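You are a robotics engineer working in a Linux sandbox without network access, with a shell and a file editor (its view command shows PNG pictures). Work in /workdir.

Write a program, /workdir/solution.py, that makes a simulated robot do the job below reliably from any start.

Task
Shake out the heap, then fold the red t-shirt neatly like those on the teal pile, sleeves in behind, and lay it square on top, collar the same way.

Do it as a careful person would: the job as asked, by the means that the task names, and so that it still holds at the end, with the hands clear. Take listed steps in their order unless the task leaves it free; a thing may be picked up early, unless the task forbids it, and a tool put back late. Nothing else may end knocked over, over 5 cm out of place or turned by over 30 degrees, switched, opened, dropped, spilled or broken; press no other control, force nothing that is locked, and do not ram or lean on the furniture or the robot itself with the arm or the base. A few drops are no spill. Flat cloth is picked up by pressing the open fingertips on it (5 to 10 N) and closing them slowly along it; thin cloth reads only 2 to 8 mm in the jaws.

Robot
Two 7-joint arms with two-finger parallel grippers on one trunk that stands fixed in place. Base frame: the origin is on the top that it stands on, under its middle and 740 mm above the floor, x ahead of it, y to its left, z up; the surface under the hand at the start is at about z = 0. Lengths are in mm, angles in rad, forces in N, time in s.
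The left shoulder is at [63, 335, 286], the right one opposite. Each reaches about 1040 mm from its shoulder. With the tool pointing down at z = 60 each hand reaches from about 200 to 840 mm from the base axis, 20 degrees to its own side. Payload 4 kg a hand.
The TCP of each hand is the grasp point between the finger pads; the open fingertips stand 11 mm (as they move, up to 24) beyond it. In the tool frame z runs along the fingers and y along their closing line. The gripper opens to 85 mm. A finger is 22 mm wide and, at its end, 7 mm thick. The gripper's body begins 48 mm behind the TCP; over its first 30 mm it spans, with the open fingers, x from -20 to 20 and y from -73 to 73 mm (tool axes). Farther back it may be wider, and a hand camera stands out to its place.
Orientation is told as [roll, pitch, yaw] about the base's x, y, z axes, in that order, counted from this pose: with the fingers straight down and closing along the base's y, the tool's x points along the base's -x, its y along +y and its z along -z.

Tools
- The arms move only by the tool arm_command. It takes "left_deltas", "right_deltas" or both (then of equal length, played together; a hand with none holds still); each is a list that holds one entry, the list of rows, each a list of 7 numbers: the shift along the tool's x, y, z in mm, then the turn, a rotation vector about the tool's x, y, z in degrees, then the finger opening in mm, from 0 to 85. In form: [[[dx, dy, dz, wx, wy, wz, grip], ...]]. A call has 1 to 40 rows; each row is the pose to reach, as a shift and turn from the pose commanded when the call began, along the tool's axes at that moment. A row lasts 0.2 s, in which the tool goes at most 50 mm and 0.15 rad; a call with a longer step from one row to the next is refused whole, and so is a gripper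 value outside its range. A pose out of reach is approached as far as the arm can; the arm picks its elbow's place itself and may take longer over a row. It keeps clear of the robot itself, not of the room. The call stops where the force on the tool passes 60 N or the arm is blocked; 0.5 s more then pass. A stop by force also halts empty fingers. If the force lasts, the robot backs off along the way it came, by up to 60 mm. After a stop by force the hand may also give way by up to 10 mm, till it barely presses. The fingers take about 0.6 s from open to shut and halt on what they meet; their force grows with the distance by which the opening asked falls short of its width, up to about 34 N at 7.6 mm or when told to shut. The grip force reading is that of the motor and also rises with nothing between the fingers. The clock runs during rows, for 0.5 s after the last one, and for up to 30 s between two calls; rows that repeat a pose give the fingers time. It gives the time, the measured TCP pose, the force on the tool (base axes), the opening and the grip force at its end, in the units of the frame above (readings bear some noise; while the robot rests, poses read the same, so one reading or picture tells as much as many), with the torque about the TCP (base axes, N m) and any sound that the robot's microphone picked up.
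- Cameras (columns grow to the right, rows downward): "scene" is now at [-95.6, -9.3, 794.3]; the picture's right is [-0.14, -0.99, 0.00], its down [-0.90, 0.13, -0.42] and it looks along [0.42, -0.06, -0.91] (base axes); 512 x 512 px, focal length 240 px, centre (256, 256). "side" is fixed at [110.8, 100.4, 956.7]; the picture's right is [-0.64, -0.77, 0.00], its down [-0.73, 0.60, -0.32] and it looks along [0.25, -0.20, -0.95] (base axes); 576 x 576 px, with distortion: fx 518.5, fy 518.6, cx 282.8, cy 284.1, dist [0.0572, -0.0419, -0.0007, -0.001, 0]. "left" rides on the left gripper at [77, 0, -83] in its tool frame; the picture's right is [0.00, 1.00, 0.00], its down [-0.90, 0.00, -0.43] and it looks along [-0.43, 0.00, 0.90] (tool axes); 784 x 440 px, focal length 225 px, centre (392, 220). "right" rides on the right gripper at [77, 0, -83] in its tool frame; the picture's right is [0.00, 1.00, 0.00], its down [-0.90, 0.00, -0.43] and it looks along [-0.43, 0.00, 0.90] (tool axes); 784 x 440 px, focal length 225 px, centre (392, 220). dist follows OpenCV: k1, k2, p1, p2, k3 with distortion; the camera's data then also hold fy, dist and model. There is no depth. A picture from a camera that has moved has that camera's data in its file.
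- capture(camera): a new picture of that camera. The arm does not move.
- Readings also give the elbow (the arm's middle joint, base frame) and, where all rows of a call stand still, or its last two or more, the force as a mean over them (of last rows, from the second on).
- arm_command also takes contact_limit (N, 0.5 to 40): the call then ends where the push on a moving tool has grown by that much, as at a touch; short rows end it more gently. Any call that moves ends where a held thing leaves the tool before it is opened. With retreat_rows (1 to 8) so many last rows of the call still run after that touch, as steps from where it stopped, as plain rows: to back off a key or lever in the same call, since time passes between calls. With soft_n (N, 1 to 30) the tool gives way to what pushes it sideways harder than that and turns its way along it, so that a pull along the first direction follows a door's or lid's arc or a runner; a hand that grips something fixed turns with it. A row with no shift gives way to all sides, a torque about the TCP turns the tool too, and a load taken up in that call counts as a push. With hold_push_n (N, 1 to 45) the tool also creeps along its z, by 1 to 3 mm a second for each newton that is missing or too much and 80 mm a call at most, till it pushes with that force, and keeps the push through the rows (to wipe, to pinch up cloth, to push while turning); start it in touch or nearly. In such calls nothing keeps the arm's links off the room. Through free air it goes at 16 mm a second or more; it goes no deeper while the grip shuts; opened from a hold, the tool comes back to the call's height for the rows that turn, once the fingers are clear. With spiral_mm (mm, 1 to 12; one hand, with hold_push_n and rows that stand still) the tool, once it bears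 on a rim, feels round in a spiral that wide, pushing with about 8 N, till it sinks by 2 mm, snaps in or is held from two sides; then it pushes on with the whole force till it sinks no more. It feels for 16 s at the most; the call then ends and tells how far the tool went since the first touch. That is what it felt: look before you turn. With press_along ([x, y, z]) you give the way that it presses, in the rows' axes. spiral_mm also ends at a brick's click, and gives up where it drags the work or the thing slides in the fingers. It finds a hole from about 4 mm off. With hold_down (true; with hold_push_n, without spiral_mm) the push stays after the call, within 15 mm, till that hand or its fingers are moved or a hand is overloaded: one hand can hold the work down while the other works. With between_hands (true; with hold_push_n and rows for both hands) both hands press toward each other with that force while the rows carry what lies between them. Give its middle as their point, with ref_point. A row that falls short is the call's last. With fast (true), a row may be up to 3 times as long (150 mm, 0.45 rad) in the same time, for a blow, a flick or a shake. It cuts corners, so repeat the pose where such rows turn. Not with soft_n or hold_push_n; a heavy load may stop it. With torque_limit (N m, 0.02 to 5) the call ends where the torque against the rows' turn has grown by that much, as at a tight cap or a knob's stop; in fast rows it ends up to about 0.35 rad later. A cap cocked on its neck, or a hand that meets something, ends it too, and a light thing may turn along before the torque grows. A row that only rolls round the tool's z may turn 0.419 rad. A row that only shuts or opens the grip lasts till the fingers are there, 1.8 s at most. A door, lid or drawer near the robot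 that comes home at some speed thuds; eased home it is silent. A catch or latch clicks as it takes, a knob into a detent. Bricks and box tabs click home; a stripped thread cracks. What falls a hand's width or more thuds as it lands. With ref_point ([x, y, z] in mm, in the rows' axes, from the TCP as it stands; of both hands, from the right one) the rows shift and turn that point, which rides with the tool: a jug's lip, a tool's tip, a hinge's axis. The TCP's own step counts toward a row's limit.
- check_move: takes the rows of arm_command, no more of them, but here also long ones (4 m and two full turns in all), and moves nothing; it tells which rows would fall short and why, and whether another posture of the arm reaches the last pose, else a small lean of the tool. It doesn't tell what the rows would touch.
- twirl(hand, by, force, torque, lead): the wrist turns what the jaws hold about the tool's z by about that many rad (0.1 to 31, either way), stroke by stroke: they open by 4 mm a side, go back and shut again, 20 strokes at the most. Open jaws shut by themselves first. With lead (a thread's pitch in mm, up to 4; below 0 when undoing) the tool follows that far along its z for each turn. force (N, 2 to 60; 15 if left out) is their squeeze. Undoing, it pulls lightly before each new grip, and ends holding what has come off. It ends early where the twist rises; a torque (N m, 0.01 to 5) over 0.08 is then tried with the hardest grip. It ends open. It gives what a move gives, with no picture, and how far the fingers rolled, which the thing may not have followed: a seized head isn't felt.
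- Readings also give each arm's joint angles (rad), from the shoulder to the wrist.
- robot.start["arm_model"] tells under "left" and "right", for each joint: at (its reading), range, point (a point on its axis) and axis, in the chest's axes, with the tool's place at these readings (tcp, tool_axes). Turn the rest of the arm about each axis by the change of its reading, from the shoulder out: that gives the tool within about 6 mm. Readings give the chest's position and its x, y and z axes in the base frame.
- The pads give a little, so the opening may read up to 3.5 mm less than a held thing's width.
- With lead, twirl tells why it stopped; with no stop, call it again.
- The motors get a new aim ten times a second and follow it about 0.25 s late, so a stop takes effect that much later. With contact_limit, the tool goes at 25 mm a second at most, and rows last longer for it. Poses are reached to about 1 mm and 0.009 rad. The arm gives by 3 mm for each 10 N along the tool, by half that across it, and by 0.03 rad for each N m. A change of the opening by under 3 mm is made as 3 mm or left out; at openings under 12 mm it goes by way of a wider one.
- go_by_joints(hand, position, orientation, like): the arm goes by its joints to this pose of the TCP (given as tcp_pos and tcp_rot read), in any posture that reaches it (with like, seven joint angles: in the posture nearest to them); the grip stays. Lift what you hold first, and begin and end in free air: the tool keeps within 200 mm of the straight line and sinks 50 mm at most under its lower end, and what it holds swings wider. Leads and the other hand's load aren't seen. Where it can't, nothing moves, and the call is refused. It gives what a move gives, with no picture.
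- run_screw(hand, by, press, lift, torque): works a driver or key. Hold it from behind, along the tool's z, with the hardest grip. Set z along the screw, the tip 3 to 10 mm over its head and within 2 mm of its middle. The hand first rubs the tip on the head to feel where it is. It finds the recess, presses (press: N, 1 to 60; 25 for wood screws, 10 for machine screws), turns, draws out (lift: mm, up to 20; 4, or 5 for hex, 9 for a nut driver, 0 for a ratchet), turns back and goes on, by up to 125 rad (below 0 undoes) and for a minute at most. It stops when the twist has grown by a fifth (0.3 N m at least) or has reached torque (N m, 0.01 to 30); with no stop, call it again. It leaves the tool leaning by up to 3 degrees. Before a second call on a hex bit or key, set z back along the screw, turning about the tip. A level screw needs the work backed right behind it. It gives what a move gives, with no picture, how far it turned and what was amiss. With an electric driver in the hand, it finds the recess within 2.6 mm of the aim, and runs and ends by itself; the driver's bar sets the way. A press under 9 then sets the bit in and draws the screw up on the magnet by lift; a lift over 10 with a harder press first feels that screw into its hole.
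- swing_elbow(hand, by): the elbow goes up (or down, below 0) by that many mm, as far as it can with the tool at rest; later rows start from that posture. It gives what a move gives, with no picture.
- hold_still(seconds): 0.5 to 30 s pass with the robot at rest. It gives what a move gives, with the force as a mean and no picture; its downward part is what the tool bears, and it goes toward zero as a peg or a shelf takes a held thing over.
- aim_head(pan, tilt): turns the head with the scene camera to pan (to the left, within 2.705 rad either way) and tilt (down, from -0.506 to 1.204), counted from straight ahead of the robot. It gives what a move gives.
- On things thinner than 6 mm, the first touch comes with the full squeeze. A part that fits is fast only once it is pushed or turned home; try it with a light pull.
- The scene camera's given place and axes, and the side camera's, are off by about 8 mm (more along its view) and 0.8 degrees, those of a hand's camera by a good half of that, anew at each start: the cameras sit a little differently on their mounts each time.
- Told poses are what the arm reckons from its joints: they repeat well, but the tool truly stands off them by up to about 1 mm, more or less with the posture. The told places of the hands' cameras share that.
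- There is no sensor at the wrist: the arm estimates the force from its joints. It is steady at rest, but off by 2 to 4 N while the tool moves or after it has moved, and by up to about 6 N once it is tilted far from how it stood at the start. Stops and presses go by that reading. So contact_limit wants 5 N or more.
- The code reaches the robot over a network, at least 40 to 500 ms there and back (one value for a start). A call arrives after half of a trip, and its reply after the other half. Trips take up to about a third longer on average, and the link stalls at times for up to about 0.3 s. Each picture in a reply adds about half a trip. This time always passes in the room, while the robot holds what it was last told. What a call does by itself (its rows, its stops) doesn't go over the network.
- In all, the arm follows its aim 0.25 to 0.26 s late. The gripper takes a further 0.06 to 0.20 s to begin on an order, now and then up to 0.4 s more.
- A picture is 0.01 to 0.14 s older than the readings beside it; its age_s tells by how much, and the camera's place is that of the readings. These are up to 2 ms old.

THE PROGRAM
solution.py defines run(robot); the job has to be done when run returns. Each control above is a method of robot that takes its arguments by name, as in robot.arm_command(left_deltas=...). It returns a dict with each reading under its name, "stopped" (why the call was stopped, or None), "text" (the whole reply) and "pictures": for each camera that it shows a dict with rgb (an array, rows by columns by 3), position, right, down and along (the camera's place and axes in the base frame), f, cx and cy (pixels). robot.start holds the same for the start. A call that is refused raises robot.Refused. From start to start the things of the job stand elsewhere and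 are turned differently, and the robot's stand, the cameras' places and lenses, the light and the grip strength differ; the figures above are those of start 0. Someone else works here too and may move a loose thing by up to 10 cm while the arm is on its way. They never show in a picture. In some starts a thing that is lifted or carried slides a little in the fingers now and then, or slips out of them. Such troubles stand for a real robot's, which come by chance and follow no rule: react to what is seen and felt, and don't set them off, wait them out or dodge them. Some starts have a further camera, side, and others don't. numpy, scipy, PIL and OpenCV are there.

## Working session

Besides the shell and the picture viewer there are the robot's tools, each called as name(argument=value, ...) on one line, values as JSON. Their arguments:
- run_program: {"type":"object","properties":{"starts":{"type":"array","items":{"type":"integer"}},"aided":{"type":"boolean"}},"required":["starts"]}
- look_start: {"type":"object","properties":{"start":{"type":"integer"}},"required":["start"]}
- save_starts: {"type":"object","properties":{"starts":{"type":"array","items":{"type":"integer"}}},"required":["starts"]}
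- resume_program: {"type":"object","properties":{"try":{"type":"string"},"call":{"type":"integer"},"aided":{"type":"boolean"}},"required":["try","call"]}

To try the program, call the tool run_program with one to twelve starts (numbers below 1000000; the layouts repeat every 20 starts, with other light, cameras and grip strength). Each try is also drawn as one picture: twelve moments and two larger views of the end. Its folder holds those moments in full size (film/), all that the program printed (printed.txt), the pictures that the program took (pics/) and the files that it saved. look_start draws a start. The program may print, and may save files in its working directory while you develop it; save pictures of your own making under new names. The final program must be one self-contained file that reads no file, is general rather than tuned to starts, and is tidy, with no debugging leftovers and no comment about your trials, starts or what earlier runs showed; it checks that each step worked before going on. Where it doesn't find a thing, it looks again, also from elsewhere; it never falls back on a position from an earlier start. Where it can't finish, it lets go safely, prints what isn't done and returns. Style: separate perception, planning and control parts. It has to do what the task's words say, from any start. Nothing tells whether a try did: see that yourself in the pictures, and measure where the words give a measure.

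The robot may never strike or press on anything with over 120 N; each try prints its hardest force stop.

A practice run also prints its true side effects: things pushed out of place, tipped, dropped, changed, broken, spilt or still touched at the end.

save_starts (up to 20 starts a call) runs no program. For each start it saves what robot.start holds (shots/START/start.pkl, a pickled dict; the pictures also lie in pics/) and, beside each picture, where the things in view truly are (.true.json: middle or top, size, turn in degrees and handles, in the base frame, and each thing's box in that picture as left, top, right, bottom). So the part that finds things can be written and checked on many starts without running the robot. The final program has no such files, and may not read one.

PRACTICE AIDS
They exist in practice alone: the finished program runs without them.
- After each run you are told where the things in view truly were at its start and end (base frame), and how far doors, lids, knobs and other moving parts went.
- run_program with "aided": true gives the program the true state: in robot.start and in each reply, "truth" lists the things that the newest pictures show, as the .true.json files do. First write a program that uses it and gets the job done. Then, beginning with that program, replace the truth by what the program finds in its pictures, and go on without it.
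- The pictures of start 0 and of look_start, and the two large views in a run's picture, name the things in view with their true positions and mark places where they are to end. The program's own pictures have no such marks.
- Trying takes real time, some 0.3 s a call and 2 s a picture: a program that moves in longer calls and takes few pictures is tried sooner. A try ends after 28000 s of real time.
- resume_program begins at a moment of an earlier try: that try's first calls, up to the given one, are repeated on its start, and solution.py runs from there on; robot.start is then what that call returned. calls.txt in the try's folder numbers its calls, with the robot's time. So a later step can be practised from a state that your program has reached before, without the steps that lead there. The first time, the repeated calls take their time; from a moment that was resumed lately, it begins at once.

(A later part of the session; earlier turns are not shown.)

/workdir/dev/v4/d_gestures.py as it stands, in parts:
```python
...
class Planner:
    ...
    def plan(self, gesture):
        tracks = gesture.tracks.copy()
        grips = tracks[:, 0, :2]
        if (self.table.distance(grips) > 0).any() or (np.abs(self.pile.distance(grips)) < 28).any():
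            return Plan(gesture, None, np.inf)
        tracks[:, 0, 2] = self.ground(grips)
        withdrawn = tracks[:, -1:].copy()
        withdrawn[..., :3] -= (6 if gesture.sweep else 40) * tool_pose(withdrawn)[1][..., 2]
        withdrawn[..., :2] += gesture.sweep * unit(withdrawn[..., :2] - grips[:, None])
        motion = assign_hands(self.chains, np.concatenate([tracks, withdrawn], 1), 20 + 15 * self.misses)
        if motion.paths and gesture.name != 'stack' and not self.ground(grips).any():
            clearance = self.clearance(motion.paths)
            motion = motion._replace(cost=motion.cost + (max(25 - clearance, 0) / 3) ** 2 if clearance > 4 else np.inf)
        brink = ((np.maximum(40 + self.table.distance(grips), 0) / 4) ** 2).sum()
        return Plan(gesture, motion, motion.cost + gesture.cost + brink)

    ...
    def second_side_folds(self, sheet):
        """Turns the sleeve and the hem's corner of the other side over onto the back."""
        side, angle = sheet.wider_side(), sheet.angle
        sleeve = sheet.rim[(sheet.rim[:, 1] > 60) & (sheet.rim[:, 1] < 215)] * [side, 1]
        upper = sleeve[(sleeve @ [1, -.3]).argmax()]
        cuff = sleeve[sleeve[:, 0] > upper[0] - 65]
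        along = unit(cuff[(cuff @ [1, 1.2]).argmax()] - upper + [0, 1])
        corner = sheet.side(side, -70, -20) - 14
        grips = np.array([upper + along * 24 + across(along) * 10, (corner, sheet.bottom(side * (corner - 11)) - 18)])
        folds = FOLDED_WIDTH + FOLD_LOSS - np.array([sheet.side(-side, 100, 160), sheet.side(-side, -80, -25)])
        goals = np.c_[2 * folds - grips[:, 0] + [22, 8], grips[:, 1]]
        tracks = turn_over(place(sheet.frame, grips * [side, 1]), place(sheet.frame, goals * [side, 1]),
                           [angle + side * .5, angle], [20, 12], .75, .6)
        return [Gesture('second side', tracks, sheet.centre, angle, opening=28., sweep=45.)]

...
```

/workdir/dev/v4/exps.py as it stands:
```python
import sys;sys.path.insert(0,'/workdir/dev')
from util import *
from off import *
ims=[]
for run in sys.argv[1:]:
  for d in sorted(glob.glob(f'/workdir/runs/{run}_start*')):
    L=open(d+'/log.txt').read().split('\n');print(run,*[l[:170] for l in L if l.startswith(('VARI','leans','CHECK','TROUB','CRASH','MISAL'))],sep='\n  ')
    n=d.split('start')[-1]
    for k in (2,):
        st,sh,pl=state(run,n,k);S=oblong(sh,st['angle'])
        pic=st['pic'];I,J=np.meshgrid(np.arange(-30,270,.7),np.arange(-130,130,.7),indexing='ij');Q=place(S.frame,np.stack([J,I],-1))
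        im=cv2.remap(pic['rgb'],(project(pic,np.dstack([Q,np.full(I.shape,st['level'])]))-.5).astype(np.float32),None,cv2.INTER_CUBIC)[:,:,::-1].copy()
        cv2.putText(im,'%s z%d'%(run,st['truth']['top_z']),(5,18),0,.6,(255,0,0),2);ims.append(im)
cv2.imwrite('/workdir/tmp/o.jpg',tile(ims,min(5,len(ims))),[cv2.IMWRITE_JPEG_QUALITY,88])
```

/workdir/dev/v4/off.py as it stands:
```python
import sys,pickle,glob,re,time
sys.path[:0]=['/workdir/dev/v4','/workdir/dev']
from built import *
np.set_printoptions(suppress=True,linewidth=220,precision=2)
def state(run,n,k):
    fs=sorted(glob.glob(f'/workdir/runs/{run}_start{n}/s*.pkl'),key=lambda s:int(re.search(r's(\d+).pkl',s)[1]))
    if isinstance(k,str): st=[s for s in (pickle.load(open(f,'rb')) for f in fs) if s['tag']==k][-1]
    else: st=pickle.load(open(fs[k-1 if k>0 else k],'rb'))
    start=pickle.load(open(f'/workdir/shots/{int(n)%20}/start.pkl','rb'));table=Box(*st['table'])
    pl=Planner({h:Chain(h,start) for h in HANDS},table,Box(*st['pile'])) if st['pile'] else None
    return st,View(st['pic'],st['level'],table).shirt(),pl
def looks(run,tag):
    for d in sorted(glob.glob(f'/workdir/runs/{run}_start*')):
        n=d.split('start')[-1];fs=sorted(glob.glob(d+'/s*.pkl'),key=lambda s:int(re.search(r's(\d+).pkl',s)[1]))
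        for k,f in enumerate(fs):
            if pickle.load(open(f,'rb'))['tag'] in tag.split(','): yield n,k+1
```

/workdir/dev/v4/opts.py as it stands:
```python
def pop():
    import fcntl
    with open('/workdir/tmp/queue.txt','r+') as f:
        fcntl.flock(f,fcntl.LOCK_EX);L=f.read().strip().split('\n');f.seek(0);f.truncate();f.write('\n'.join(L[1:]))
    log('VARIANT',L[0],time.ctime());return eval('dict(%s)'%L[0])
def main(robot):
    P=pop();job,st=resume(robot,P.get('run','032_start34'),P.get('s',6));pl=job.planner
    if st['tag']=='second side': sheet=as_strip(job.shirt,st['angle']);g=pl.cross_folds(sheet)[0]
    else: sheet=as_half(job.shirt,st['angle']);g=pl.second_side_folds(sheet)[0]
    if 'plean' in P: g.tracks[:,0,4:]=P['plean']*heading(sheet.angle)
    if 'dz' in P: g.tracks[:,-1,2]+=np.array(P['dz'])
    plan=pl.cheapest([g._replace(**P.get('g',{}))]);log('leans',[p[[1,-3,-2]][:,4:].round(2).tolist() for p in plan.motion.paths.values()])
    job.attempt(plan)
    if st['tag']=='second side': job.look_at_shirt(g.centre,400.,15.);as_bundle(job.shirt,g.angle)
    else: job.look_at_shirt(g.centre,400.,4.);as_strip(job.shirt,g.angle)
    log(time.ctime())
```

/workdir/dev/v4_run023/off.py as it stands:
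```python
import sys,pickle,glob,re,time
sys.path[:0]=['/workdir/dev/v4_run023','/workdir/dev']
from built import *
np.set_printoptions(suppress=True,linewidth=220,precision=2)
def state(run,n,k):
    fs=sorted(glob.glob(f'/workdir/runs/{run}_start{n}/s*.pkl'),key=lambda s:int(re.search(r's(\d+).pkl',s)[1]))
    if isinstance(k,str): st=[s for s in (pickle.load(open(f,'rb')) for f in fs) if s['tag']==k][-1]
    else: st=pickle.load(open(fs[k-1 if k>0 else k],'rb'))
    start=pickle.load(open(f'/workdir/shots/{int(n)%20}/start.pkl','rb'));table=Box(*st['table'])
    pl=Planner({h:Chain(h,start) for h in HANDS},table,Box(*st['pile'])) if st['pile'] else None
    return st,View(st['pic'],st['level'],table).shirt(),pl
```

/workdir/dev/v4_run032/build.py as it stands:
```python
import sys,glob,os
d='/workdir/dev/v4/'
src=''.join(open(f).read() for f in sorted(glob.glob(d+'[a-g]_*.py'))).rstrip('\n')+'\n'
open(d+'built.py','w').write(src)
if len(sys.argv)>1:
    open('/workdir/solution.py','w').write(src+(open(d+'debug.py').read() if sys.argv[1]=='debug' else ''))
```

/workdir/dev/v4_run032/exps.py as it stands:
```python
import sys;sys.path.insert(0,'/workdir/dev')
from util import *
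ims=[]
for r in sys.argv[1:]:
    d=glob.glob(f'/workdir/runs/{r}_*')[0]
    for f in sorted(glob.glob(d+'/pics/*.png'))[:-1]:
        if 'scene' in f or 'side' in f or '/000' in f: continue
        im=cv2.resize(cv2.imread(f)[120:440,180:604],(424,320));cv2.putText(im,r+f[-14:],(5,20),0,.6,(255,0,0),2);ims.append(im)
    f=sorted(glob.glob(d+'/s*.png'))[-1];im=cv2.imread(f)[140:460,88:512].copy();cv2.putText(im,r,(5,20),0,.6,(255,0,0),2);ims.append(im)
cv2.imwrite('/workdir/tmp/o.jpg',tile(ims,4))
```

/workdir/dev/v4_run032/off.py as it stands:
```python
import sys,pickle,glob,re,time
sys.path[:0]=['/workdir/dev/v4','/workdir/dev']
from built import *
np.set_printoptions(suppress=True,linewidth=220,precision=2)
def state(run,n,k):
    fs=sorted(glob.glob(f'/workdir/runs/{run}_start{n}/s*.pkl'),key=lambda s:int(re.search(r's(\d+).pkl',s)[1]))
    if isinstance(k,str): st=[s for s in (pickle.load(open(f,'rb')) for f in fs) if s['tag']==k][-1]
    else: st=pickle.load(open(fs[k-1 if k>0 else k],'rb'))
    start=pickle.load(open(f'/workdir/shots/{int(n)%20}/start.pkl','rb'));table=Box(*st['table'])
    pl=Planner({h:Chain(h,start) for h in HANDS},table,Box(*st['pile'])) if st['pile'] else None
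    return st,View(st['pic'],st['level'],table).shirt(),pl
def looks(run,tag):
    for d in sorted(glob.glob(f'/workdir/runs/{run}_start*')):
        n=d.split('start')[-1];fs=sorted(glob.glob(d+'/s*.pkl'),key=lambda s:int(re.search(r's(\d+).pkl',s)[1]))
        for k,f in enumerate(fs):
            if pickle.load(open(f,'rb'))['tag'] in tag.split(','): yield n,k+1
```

resume_program(try="032_start34", call=65, aided=true)

```text
start 34: the program ran to its end; ended at 236 s after 16 calls; force stops 0; side effects: none; picture: runs/038_start34/film.png
truly, at the start (base frame, mm): small red t-shirt middle [184.0, -60.0, 33.0], its own corners (two of the hem, then the upper outer ends) [[259.0, -56.0, 2.0], [198.0, -61.0, 2.0], [144.0, 42.0, 1.0], [239.0, -130.0, 1.0]], the middle of its top edge [101.0, -47.0, 9.0], 20% lying open; folded teal t-shirt middle [347.0, 346.0, 31.0], turned 64.0 degrees; folded teal t-shirt middle [349.0, 337.0, 10.0], turned 61.0 degrees
truly, at the end (base frame, mm): small red t-shirt middle [475.0, -6.0, 8.0], its own corners (two of the hem, then the upper outer ends) [[262.0, -71.0, 10.0], [261.0, -32.0, 18.0], [583.0, -8.0, 14.0], [554.0, 22.0, 32.0]], the middle of its top edge [671.0, 29.0, 2.0], 53% lying open; folded teal t-shirt middle [347.0, 346.0, 31.0], turned 64.0 degrees; folded teal t-shirt middle [349.0, 337.0, 10.0], turned 61.0 degrees
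```

resume_program(try="032_start34", call=65, aided=true)

```text
start 34: the program ran to its end; ended at 238 s after 16 calls; force stops 0; side effects: none; picture: runs/039_start34/film.png
truly, at the start (base frame, mm): small red t-shirt middle [184.0, -60.0, 33.0], its own corners (two of the hem, then the upper outer ends) [[259.0, -56.0, 2.0], [198.0, -61.0, 2.0], [144.0, 42.0, 1.0], [239.0, -130.0, 1.0]], the middle of its top edge [101.0, -47.0, 9.0], 20% lying open; folded teal t-shirt middle [347.0, 346.0, 31.0], turned 64.0 degrees; folded teal t-shirt middle [349.0, 337.0, 10.0], turned 61.0 degrees
truly, at the end (base frame, mm): small red t-shirt middle [477.0, -11.0, 8.0], its own corners (two of the hem, then the upper outer ends) [[272.0, -112.0, 11.0], [258.0, -38.0, 24.0], [575.0, 8.0, 11.0], [548.0, 14.0, 37.0]], the middle of its top edge [672.0, 32.0, 2.0], 57% lying open; folded teal t-shirt middle [347.0, 346.0, 31.0], turned 64.0 degrees; folded teal t-shirt middle [349.0, 337.0, 10.0], turned 61.0 degrees
```

```bash
cd /workdir/dev/v4; rm -f /workdir/tmp/o.jpg; python3 exps.py 038 039
```

```text
038
  VARIANT s=5 Mon Dec 28 04:31:31 2026
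  CHECK as_half 1111 L 436 w 298 252 252 over 88 em None cr 0 sq 0.00 bot [ 4.  1. -0. -0. -2. -2.]
  leans [[[0.0, 0.0], [0.15, -0.58], [0.23, -0.52]], [[0.0, 0.0], [0.15, -0.58], [0.15, -0.58]]]
  CHECK as_strip 1111 L 432 w 189 178 163 over 9 em None cr 96 sq 0.00 bot [-315. -315.    2.    6. -187. -187.]
039
  VARIANT s=5,g=dict(sweep=60.),dz=[4,4] Mon Dec 28 04:34:21 2026
  CHECK as_half 1111 L 436 w 298 252 252 over 88 em None cr 0 sq 0.00 bot [ 4.  1. -0. -0. -2. -2.]
  leans [[[0.0, 0.0], [0.15, -0.58], [0.16, -0.44]], [[0.0, 0.0], [0.15, -0.58], [0.1, -0.49]]]
  CHECK as_strip 1111 L 435 w 194 191 183 over 6 em None cr 44 sq 0.00 bot [-300. -173.   -2.    6.  -77.  -77.]
```

View /workdir/tmp/o.jpg

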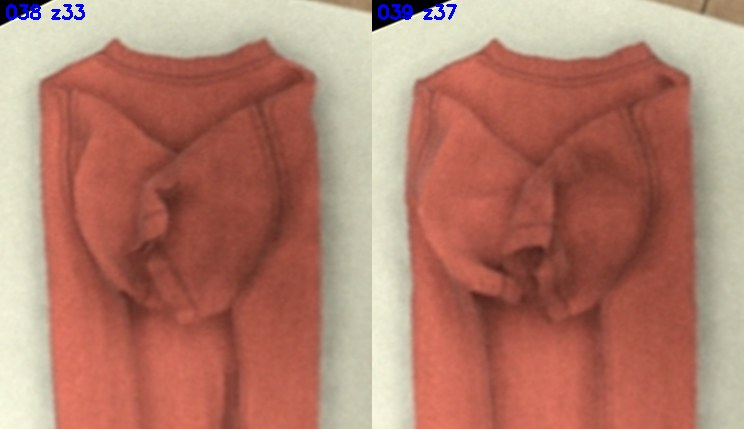

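```bash
cd /workdir/dev/v4 && sed -i 's/angle, opening=28., sweep=45.)\]/angle, opening=28.)]/; s/(6 if gesture.sweep else 40)/(3 if gesture.sweep else 40)/' d_gestures.py && echo 'ROUNDS=2;SHAKES=12;SETBACKS=(Trouble,)' > opts.py && python3 build.py debug && (for n in 2 8 9 11 1 13; do python3 mock.py $n; done > /workdir/tmp/m1.txt 2>&1 & for n in 0 3 4 7 17 19; do python3 mock.py $n; done > /workdir/tmp/m2.txt 2>&1; wait); grep -vE '^(draw|stretch|corners|spread)' /workdir/tmp/m1.txt /workdir/tmp/m2.txt -h | cut -c1-130
```

```text
START 2 [ 276.79 -114.16    0.77] [1212.  840.] [ 501.36 -190.54   -2.08]
first side   cpu 10.5 cost   101 motion    92 hands lr         centre [380.  46.] angle    0 rows 68 joints 2
second side  cpu  0.3 cost     2 motion     1 hands lr         centre [380.  19.] angle   -0 rows 27 joints 2
cross fold   cpu  0.3 cost    10 motion    10 hands lr         centre [491. -15.] angle  180 rows 41 joints 2
stack        cpu  0.5 cost    43 motion    14 hands rl         centre [ 448. -286.] angle -119 rows 55 joints 3
The red t-shirt lies folded on the pile.
START 8 [ 270.3  -110.31    0.79] [1194.  846.] [ 506.34 -219.93   -2.02]
first side   cpu  9.3 cost    36 motion    16 hands lr         centre [370. 150.] angle  -45 rows 59 joints 2
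second side  cpu  0.2 cost     2 motion     2 hands lr         centre [389. 168.] angle  -45 rows 27 joints 2
cross fold   cpu  0.2 cost    40 motion    39 hands lr         centre [491. 112.] angle  135 rows 42 joints 3
stack        cpu  0.7 cost    72 motion    38 hands lr         centre [ 458. -318.] angle -116 rows 74 joints 2
The red t-shirt lies folded on the pile.
START 9 [ 259.69 -180.31    0.79] [1206.  804.] [ 549.95 -322.53   -2.18]
first side   cpu 11.5 cost    24 motion     9 hands lr         centre [390. -10.] angle  -45 rows 57 joints 2
second side  cpu  0.2 cost     1 motion     1 hands lr         centre [409.   8.] angle  -45 rows 26 joints 2
cross fold   cpu  0.3 cost    21 motion    21 hands rl         centre [511. -48.] angle  135 rows 43 joints 2
stack        cpu  0.9 cost    67 motion    41 hands rl         centre [ 487. -412.] angle -125 rows 77 joints 2
The red t-shirt lies folded on the pile.
START 11 [ 291.51 -123.04    0.79] [1194.  810.] [ 498.82 -214.42   -2.15]
first side   cpu  9.8 cost    34 motion    14 hands lr         centre [350. 130.] angle  -45 rows 62 joints 2
second side  cpu  0.2 cost     1 motion     1 hands lr         centre [369. 148.] angle  -45 rows 26 joints 2
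cross fold   cpu  0.2 cost    36 motion    36 hands lr         centre [471.  92.] angle  135 rows 41 joints 3
stack        cpu  0.7 cost    71 motion    42 hands lr         centre [ 439. -306.] angle -123 rows 70 joints 2
The red t-shirt lies folded on the pile.
START 1 [321. -72.   0.] [1188.  750.] [ 399.49 -386.94   -3.49]
first side   cpu  8.1 cost    19 motion    15 hands lr         centre [468.  53.] angle  -60 rows 50 joints 2
second side  cpu  0.2 cost     0 motion     0 hands lr         centre [445.  39.] angle  -60 rows 26 joints 2
cross fold   cpu  0.3 cost    16 motion    16 hands lr         centre [471. -74.] angle  120 rows 41 joints 3
stack        cpu  0.6 cost    24 motion    21 hands rl         centre [ 297. -350.] angle  160 rows 51 joints 2
The red t-shirt lies folded on the pile.
START 13 [ 333.08 -176.45    0.02] [1182.  804.] [ 402.67 -434.89   -3.3 ]
first side   cpu  9.8 cost    13 motion     8 hands lr         centre [396.   6.] angle  -15 rows 54 joints 2
second side  cpu  0.2 cost     0 motion     0 hands lr         centre [389. -20.] angle  -15 rows 26 joints 2
cross fold   cpu  0.3 cost    44 motion    44 hands lr         centre [488. -81.] angle  165 rows 42 joints 2
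stack        cpu  0.7 cost    17 motion    13 hands rl         centre [ 295. -418.] angle  171 rows 47 joints 2
The red t-shirt lies folded on the pile.
START 0 [345. 123.   0.] [1206.  798.] [236.77 433.71   0.23]
first side   cpu 10.6 cost    15 motion    10 hands lr         centre [450.  10.] angle -135 rows 50 joints 2
second side  cpu  0.3 cost     0 motion     0 hands lr         centre [430.  28.] angle -135 rows 26 joints 2
cross fold   cpu  0.4 cost    39 motion    39 hands rl         centre [329. -27.] angle   45 rows 43 joints 2
stack        cpu  0.7 cost    22 motion    16 hands rl         centre [342. 457.] angle   13 rows 57 joints 2
The red t-shirt lies folded on the pile.
START 3 [342. 120.   0.] [1188.  792.] [232.51 392.06   0.35]
first side   cpu 10.4 cost    15 motion    10 hands lr         centre [450.  10.] angle -135 rows 50 joints 2
second side  cpu  0.3 cost     0 motion     0 hands lr         centre [430.  28.] angle -135 rows 26 joints 2
cross fold   cpu  0.4 cost    39 motion    39 hands rl         centre [329. -27.] angle   45 rows 43 joints 2
stack        cpu  0.8 cost    18 motion    11 hands rl         centre [334. 428.] angle   20 rows 56 joints 2
The red t-shirt lies folded on the pile.
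START 4 [345. 135.   0.] [1218.  798.] [228.33 426.11   0.16]
first side   cpu 10.6 cost    15 motion    10 hands lr         centre [450.  10.] angle -135 rows 50 joints 2
second side  cpu  0.3 cost     0 motion     0 hands lr         centre [430.  28.] angle -135 rows 26 joints 2
cross fold   cpu  0.4 cost    39 motion    39 hands rl         centre [329. -27.] angle   45 rows 43 joints 2
stack        cpu  0.8 cost    17 motion    13 hands rl         centre [335. 442.] angle    9 rows 57 joints 2
The red t-shirt lies folded on the pile.
START 7 [333. 144.   0.] [1236.  774.] [248.64 323.3    0.49]
first side   cpu 16.1 cost    22 motion    15 hands rl         centre [407. -88.] angle  150 rows 54 joints 2
second side  cpu  0.3 cost     0 motion     0 hands rl         centre [420. -65.] angle  150 rows 26 joints 2
cross fold   cpu  0.3 cost    15 motion    15 hands rl         centre [340.  19.] angle  -30 rows 42 joints 2
stack        cpu  0.5 cost    15 motion     7 hands rl         centre [344. 373.] angle   28 rows 55 joints 3
The red t-shirt lies folded on the pile.
START 17 [354. 111.   0.] [1218.  816.] [253.93 464.34  -0.45]
first side   cpu 12.1 cost    20 motion    15 hands lr         centre [496. -86.] angle -165 rows 54 joints 2
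second side  cpu  0.2 cost     0 motion     0 hands rl         centre [489. -61.] angle -165 rows 26 joints 2
cross fold   cpu  0.3 cost    12 motion    12 hands rl         centre [373. -58.] angle   15 rows 41 joints 2
stack        cpu  0.8 cost    24 motion    15 hands rl         centre [351. 416.] angle  -26 rows 55 joints 2
The red t-shirt lies folded on the pile.
START 19 [345. 138.   0.] [1212.  798.] [261.17 388.7   -0.37]
first side   cpu 11.0 cost    20 motion    15 hands lr         centre [496. -86.] angle -165 rows 54 joints 2
second side  cpu  0.2 cost     0 motion     0 hands rl         centre [489. -61.] angle -165 rows 26 joints 2
cross fold   cpu  0.3 cost    12 motion    12 hands rl         centre [373. -58.] angle   15 rows 41 joints 2
stack        cpu  0.7 cost    13 motion     8 hands rl         centre [362. 349.] angle  -21 rows 50 joints 2
The red t-shirt lies folded on the pile.
```

run_program(starts=[42,48,49,51,41,53,120,43,44,47,57,59], aided=true)

```text
start 42: the program ran to its end; ended at 348 s after 110 calls; force stops 0; side effects: none; picture: runs/040_start42/film.png
truly, at the start (base frame, mm): small red t-shirt middle [258.0, 102.0, 33.0], its own corners (two of the hem, then the upper outer ends) [[308.0, 158.0, 2.0], [268.0, 111.0, 2.0], [156.0, 146.0, 1.0], [345.0, 91.0, 1.0]], the middle of its top edge [189.0, 52.0, 9.0], 19% lying open; folded teal t-shirt middle [449.0, -285.0, 31.0], turned -29.0 degrees; folded teal t-shirt middle [442.0, -281.0, 10.0], turned -31.0 degrees
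truly, at the end (base frame, mm): small red t-shirt middle [438.0, -303.0, 54.0], its own corners (two of the hem, then the upper outer ends) [[426.0, -216.0, 51.0], [506.0, -265.0, 47.0], [419.0, -242.0, 59.0], [404.0, -256.0, 51.0]], the middle of its top edge [491.0, -192.0, 44.0], 29% lying open; folded teal t-shirt middle [449.0, -286.0, 31.0], turned -29.0 degrees; folded teal t-shirt middle [442.0, -281.0, 10.0], turned -31.0 degrees
The red t-shirt lies folded on the pile.

start 48: the program ran to its end; ended at 940 s after 323 calls; force stops 0; side effects: none; picture: runs/040_start48/film.png
truly, at the start (base frame, mm): small red t-shirt middle [258.0, 102.0, 33.0], its own corners (two of the hem, then the upper outer ends) [[308.0, 158.0, 2.0], [268.0, 111.0, 2.0], [156.0, 146.0, 1.0], [345.0, 91.0, 1.0]], the middle of its top edge [189.0, 52.0, 9.0], 19% lying open; folded teal t-shirt middle [458.0, -317.0, 31.0], turned -26.0 degrees
truly, at the end (base frame, mm): small red t-shirt middle [445.0, -351.0, 53.0], its own corners (two of the hem, then the upper outer ends) [[423.0, -267.0, 51.0], [534.0, -297.0, 53.0], [502.0, -308.0, 47.0], [419.0, -273.0, 55.0]], the middle of its top edge [486.0, -245.0, 43.0], 29% lying open; folded teal t-shirt middle [459.0, -320.0, 31.0], turned -23.0 degrees; folded teal t-shirt middle [453.0, -315.0, 10.0], turned -28.0 degrees
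Not done: the folded shirt does not lie square on the pile (the shirt did not stay neat and square).

start 49: the program ran to its end; ended at 1128 s after 353 calls; force stops 0; side effects: none; picture: runs/040_start49/film.png
truly, at the start (base frame, mm): small red t-shirt middle [252.0, 54.0, 33.0], its own corners (two of the hem, then the upper outer ends) [[201.0, -2.0, 2.0], [241.0, 45.0, 2.0], [353.0, 10.0, 1.0], [164.0, 64.0, 1.0]], the middle of its top edge [320.0, 104.0, 9.0], 20% lying open; folded teal t-shirt middle [488.0, -411.0, 31.0], turned -35.0 degrees; folded teal t-shirt middle [481.0, -405.0, 10.0], turned -37.0 degrees
truly, at the end (base frame, mm): small red t-shirt middle [470.0, -443.0, 52.0], its own corners (two of the hem, then the upper outer ends) [[451.0, -362.0, 52.0], [562.0, -408.0, 50.0], [486.0, -391.0, 47.0], [530.0, -415.0, 52.0]], the middle of its top edge [524.0, -330.0, 43.0], 31% lying open; folded teal t-shirt middle [490.0, -413.0, 31.0], turned -33.0 degrees; folded teal t-shirt middle [481.0, -405.0, 10.0], turned -37.0 degrees
Not done: the folded shirt does not lie square on the pile (the shirt did not stay neat and square).

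start 51: the program ran to its end; ended at 892 s after 307 calls; force stops 0; side effects: none; picture: runs/040_start51/film.png
truly, at the start (base frame, mm): small red t-shirt middle [258.0, 102.0, 33.0], its own corners (two of the hem, then the upper outer ends) [[308.0, 158.0, 2.0], [268.0, 111.0, 2.0], [156.0, 146.0, 1.0], [345.0, 91.0, 1.0]], the middle of its top edge [189.0, 52.0, 9.0], 19% lying open; folded teal t-shirt middle [440.0, -305.0, 31.0], turned -33.0 degrees; folded teal t-shirt middle [433.0, -299.0, 10.0], turned -36.0 degrees
truly, at the end (base frame, mm): small red t-shirt middle [431.0, -61.0, 17.0], its own corners (two of the hem, then the upper outer ends) [[616.0, -139.0, 2.0], [523.0, -135.0, 5.0], [331.0, 59.0, 5.0], [302.0, -107.0, 7.0]], the middle of its top edge [322.0, -25.0, 5.0], 41% lying open; folded teal t-shirt middle [440.0, -305.0, 31.0], turned -33.0 degrees
Not done: the shirt is not shaken out, folded or laid on the pile (the shirt does not lie flat).

start 41: the program ran to its end; ended at 511 s after 151 calls; force stops 0; side effects: none; picture: runs/040_start41/film.png
truly, at the start (base frame, mm): small red t-shirt middle [454.0, 90.0, 33.0], its own corners (two of the hem, then the upper outer ends) [[530.0, 94.0, 2.0], [468.0, 89.0, 2.0], [414.0, 192.0, 1.0], [509.0, 20.0, 1.0]], the middle of its top edge [371.0, 103.0, 9.0], 19% lying open; folded teal t-shirt middle [298.0, -350.0, 31.0], turned -110.0 degrees; folded teal t-shirt middle [296.0, -344.0, 10.0], turned -112.0 degrees
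truly, at the end (base frame, mm): small red t-shirt middle [277.0, -339.0, 54.0], its own corners (two of the hem, then the upper outer ends) [[360.0, -330.0, 49.0], [338.0, -393.0, 53.0], [332.0, -370.0, 50.0], [296.0, -381.0, 61.0]], the middle of its top edge [383.0, -374.0, 43.0], 28% lying open; folded teal t-shirt middle [298.0, -350.0, 31.0], turned -110.0 degrees; folded teal t-shirt middle [296.0, -344.0, 10.0], turned -112.0 degrees
The red t-shirt lies folded on the pile.

start 53: the program ran to its end; ended at 341 s after 109 calls; force stops 0; side effects: none; picture: runs/040_start53/film.png
truly, at the start (base frame, mm): small red t-shirt middle [466.0, 10.0, 33.0], its own corners (two of the hem, then the upper outer ends) [[391.0, 6.0, 2.0], [452.0, 11.0, 2.0], [506.0, -93.0, 1.0], [411.0, 80.0, 1.0]], the middle of its top edge [549.0, -3.0, 9.0], 20% lying open; folded teal t-shirt middle [296.0, -418.0, 31.0], turned -99.0 degrees; folded teal t-shirt middle [294.0, -420.0, 10.0], turned -101.0 degrees
truly, at the end (base frame, mm): small red t-shirt middle [281.0, -419.0, 55.0], its own corners (two of the hem, then the upper outer ends) [[362.0, -389.0, 51.0], [341.0, -464.0, 49.0], [321.0, -395.0, 66.0], [321.0, -425.0, 52.0]], the middle of its top edge [393.0, -445.0, 43.0], 28% lying open; folded teal t-shirt middle [296.0, -418.0, 31.0], turned -99.0 degrees; folded teal t-shirt middle [294.0, -420.0, 10.0], turned -101.0 degrees
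The red t-shirt lies folded on the pile.

start 120: the program ran to its end; ended at 309 s after 110 calls; force stops 0; side effects: none; picture: runs/040_start120/film.png
truly, at the start (base frame, mm): small red t-shirt middle [196.0, -40.0, 33.0], its own corners (two of the hem, then the upper outer ends) [[121.0, -44.0, 2.0], [182.0, -39.0, 2.0], [236.0, -142.0, 1.0], [141.0, 30.0, 1.0]], the middle of its top edge [279.0, -53.0, 9.0], 19% lying open; folded teal t-shirt middle [342.0, 458.0, 31.0], turned 103.0 degrees; folded teal t-shirt middle [343.0, 448.0, 10.0], turned 101.0 degrees
truly, at the end (base frame, mm): small red t-shirt middle [355.0, 454.0, 55.0], its own corners (two of the hem, then the upper outer ends) [[282.0, 398.0, 56.0], [275.0, 481.0, 47.0], [325.0, 403.0, 64.0], [335.0, 399.0, 51.0]], the middle of its top edge [251.0, 426.0, 51.0], 27% lying open; folded teal t-shirt middle [342.0, 458.0, 31.0], turned 103.0 degrees; folded teal t-shirt middle [343.0, 448.0, 10.0], turned 101.0 degrees
The red t-shirt lies folded on the pile.

start 43: the program ran to its end; ended at 409 s after 140 calls; force stops 0; side effects: none; picture: runs/040_start43/film.png
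truly, at the start (base frame, mm): small red t-shirt middle [184.0, -60.0, 33.0], its own corners (two of the hem, then the upper outer ends) [[259.0, -56.0, 2.0], [198.0, -61.0, 2.0], [144.0, 42.0, 1.0], [239.0, -130.0, 1.0]], the middle of its top edge [101.0, -47.0, 9.0], 20% lying open
truly, at the end (base frame, mm): small red t-shirt middle [344.0, 433.0, 54.0], its own corners (two of the hem, then the upper outer ends) [[277.0, 363.0, 49.0], [252.0, 443.0, 51.0], [287.0, 420.0, 47.0], [317.0, 432.0, 56.0]], the middle of its top edge [242.0, 389.0, 51.0], 29% lying open; folded teal t-shirt middle [332.0, 435.0, 31.0], turned 111.0 degrees; folded teal t-shirt middle [336.0, 426.0, 10.0], turned 108.0 degrees
The red t-shirt lies folded on the pile.

start 44: the program ran to its end; ended at 329 s after 108 calls; force stops 0; side effects: none; picture: runs/040_start44/film.png
truly, at the start (base frame, mm): small red t-shirt middle [196.0, -40.0, 33.0], its own corners (two of the hem, then the upper outer ends) [[121.0, -44.0, 2.0], [182.0, -39.0, 2.0], [236.0, -142.0, 1.0], [141.0, 30.0, 1.0]], the middle of its top edge [279.0, -53.0, 9.0], 19% lying open
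truly, at the end (base frame, mm): small red t-shirt middle [349.0, 449.0, 54.0], its own corners (two of the hem, then the upper outer ends) [[272.0, 415.0, 52.0], [270.0, 469.0, 52.0], [312.0, 398.0, 60.0], [312.0, 413.0, 50.0]], the middle of its top edge [248.0, 451.0, 43.0], 27% lying open; folded teal t-shirt middle [333.0, 449.0, 31.0], turned 100.0 degrees; folded teal t-shirt middle [335.0, 436.0, 10.0], turned 96.0 degrees
The red t-shirt lies folded on the pile.

start 47: the program ran to its end; ended at 334 s after 108 calls; force stops 0; side effects: none; picture: runs/040_start47/film.png
truly, at the start (base frame, mm): small red t-shirt middle [196.0, -40.0, 33.0], its own corners (two of the hem, then the upper outer ends) [[121.0, -44.0, 2.0], [182.0, -39.0, 2.0], [236.0, -142.0, 1.0], [141.0, 30.0, 1.0]], the middle of its top edge [279.0, -53.0, 9.0], 19% lying open
truly, at the end (base frame, mm): small red t-shirt middle [349.0, 388.0, 54.0], its own corners (two of the hem, then the upper outer ends) [[305.0, 322.0, 50.0], [269.0, 408.0, 48.0], [330.0, 342.0, 53.0], [301.0, 367.0, 47.0]], the middle of its top edge [245.0, 345.0, 54.0], 29% lying open; folded teal t-shirt middle [343.0, 377.0, 31.0], turned 118.0 degrees; folded teal t-shirt middle [348.0, 376.0, 10.0], turned 115.0 degrees
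The red t-shirt lies folded on the pile.

start 57: the program ran to its end; ended at 331 s after 109 calls; force stops 0; side effects: none; picture: runs/040_start57/film.png
truly, at the start (base frame, mm): small red t-shirt middle [196.0, -40.0, 33.0], its own corners (two of the hem, then the upper outer ends) [[121.0, -44.0, 2.0], [182.0, -39.0, 2.0], [236.0, -142.0, 1.0], [141.0, 30.0, 1.0]], the middle of its top edge [279.0, -53.0, 9.0], 19% lying open; folded teal t-shirt middle [351.0, 417.0, 31.0], turned 64.0 degrees; folded teal t-shirt middle [353.0, 409.0, 10.0], turned 61.0 degrees
truly, at the end (base frame, mm): small red t-shirt middle [359.0, 413.0, 54.0], its own corners (two of the hem, then the upper outer ends) [[278.0, 409.0, 52.0], [339.0, 502.0, 54.0], [311.0, 413.0, 56.0], [284.0, 383.0, 51.0]], the middle of its top edge [257.0, 477.0, 43.0], 30% lying open; folded teal t-shirt middle [354.0, 426.0, 31.0], turned 66.0 degrees; folded teal t-shirt middle [353.0, 410.0, 10.0], turned 62.0 degrees
The red t-shirt lies folded on the pile.

start 59: the program ran to its end; ended at 482 s after 158 calls; force stops 0; side effects: none; picture: runs/040_start59/film.png
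truly, at the start (base frame, mm): small red t-shirt middle [196.0, -40.0, 33.0], its own corners (two of the hem, then the upper outer ends) [[121.0, -44.0, 2.0], [182.0, -39.0, 2.0], [236.0, -142.0, 1.0], [141.0, 30.0, 1.0]], the middle of its top edge [279.0, -53.0, 9.0], 19% lying open
truly, at the end (base frame, mm): small red t-shirt middle [437.0, -37.0, 7.0], its own corners (two of the hem, then the upper outer ends) [[240.0, -165.0, 11.0], [214.0, 41.0, 7.0], [534.0, -35.0, 12.0], [524.0, -229.0, 5.0]], the middle of its top edge [628.0, 5.0, 2.0], 76% lying open; folded teal t-shirt middle [362.0, 350.0, 31.0], turned 69.0 degrees; folded teal t-shirt middle [363.0, 342.0, 10.0], turned 66.0 degrees
Not done: the shirt is not folded neatly or laid on the pile (a fold did not come out neat).
```

```bash
cd /workdir/dev/v4; rm -f /workdir/tmp/o.jpg && python3 ends.py 040 cross,stack && for d in /workdir/runs/040_start*; do echo "$(basename $d): $(grep '^GESTURE' $d/log.txt | awk '{print $2}' | tr '\n' ' ')"; grep -E '^(TROUBLE|CRASH|MISAL|CHECK as_(half|strip|bundle) [01]*0)' $d/log.txt | cut -c1-170; done
```

```text
040_start120: draw stretch spread first second cross stack 
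MISALIGN 16 off [-9.4  5.7] 0.03 [180.6 220.6] [180.5 221.7] [342.0, 458.0, 31.0] 103.0
040_start41: draw stretch spread turn spread first second cross cross stack 
TROUBLE the fingers hold no cloth
MISALIGN 17 off [-7.  11.5] 0.02 [180.5 229.7] [176.8 217.2] [298.0, -350.0, 31.0] -110.0
040_start42: draw stretch spread first second cross stack 
MISALIGN 16 off [-3.2  4. ] 0.08 [177.1 225.4] [169.8 208.7] [449.0, -286.0, 31.0] -29.0
040_start43: draw stretch turn turn spread first second cross stack 
MISALIGN 9 off [0.1 0.2] 0.05 [188.3 217.8] [175.1 215.5] [332.0, 435.0, 31.0] 111.0
040_start44: draw stretch spread first second cross stack 
MISALIGN 11 off [6.  6.9] 0.01 [179.  216.6] [176.6 217.8] [333.0, 449.0, 31.0] 100.0
040_start47: draw stretch spread first second cross stack 
MISALIGN 11 off [ 8.4 -0.3] 0.00 [188.  230.2] [178.4 221. ] [343.0, 377.0, 31.0] 118.0
040_start48: draw stretch spread first second cross stack draw draw stretch corners corners draw stretch corners spread hem first second cross stack 
CHECK as_bundle 011111 L 209 w 195 179 183 over 6 em [ 24.6 144.3] cr 148 sq 0.00 bot [ -83.  -83.    3.   -3. -110. -130.]
TROUBLE the shirt did not stay neat and square
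MISALIGN 36 off [-1.8 23.3] 0.11 [188.2 212.9] [172.5 212.1] [459.0, -320.0, 31.0] -23.0
TROUBLE the shirt did not stay neat and square
040_start49: draw stretch spread corners spread turn spread first second cross stack draw draw draw stretch spread turn spread hem first second cross stack 
MISALIGN 41 off [-6.3 22.1] 0.20 [183.1 221.5] [173.6 212.8] [489.0, -412.0, 31.0] -34.0
TROUBLE the shirt did not stay neat and square
TROUBLE the fingers hold no cloth
MISALIGN 29 off [-2.6 15.2] 0.12 [187.6 226. ] [174.6 213.9] [490.0, -413.0, 31.0] -33.0
TROUBLE the shirt did not stay neat and square
040_start51: draw stretch turn spread first second cross draw stretch corners draw stretch corners draw stretch corners corners hem draw 
CHECK as_bundle 111110 L 202 w 186 185 186 over 2 em [ 11.  141.5] cr 184 sq 0.00 bot [-46. -46.  -6.  -4. -11. -11.]
CHECK as_strip 0011 L 200 w 186 186 186 over 4 em [-11.3  63.4] cr 384 sq -0.00 bot [-11. -11.  -3.  -4. -13. -13.]
TROUBLE a fold did not come out neat
TROUBLE the shirt does not lie flat
040_start53: draw stretch spread first second cross stack 
MISALIGN 7 off [0.9 2.1] 0.02 [174.  223.2] [171.9 210.9] [296.0, -418.0, 31.0] -99.0
040_start57: draw stretch spread first second cross stack 
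MISALIGN 9 off [-0.3 -5. ] 0.01 [186.9 223.5] [172.5 212.3] [354.0, 426.0, 31.0] 66.0
040_start59: draw stretch spread turn spread first draw stretch corners first 
CHECK as_half 1110 L 424 w 328 259 250 over 83 em None cr 160 sq 0.00 bot [ -1.  -3.  -3.   2.   1. -18.]
TROUBLE a fold did not come out neat
CHECK as_half 1100 L 427 w 278 271 292 over 58 em None cr 224 sq 0.00 bot [ -1.  -1.   1.  -7. -15. -24.]
TROUBLE a fold did not come out neat
```

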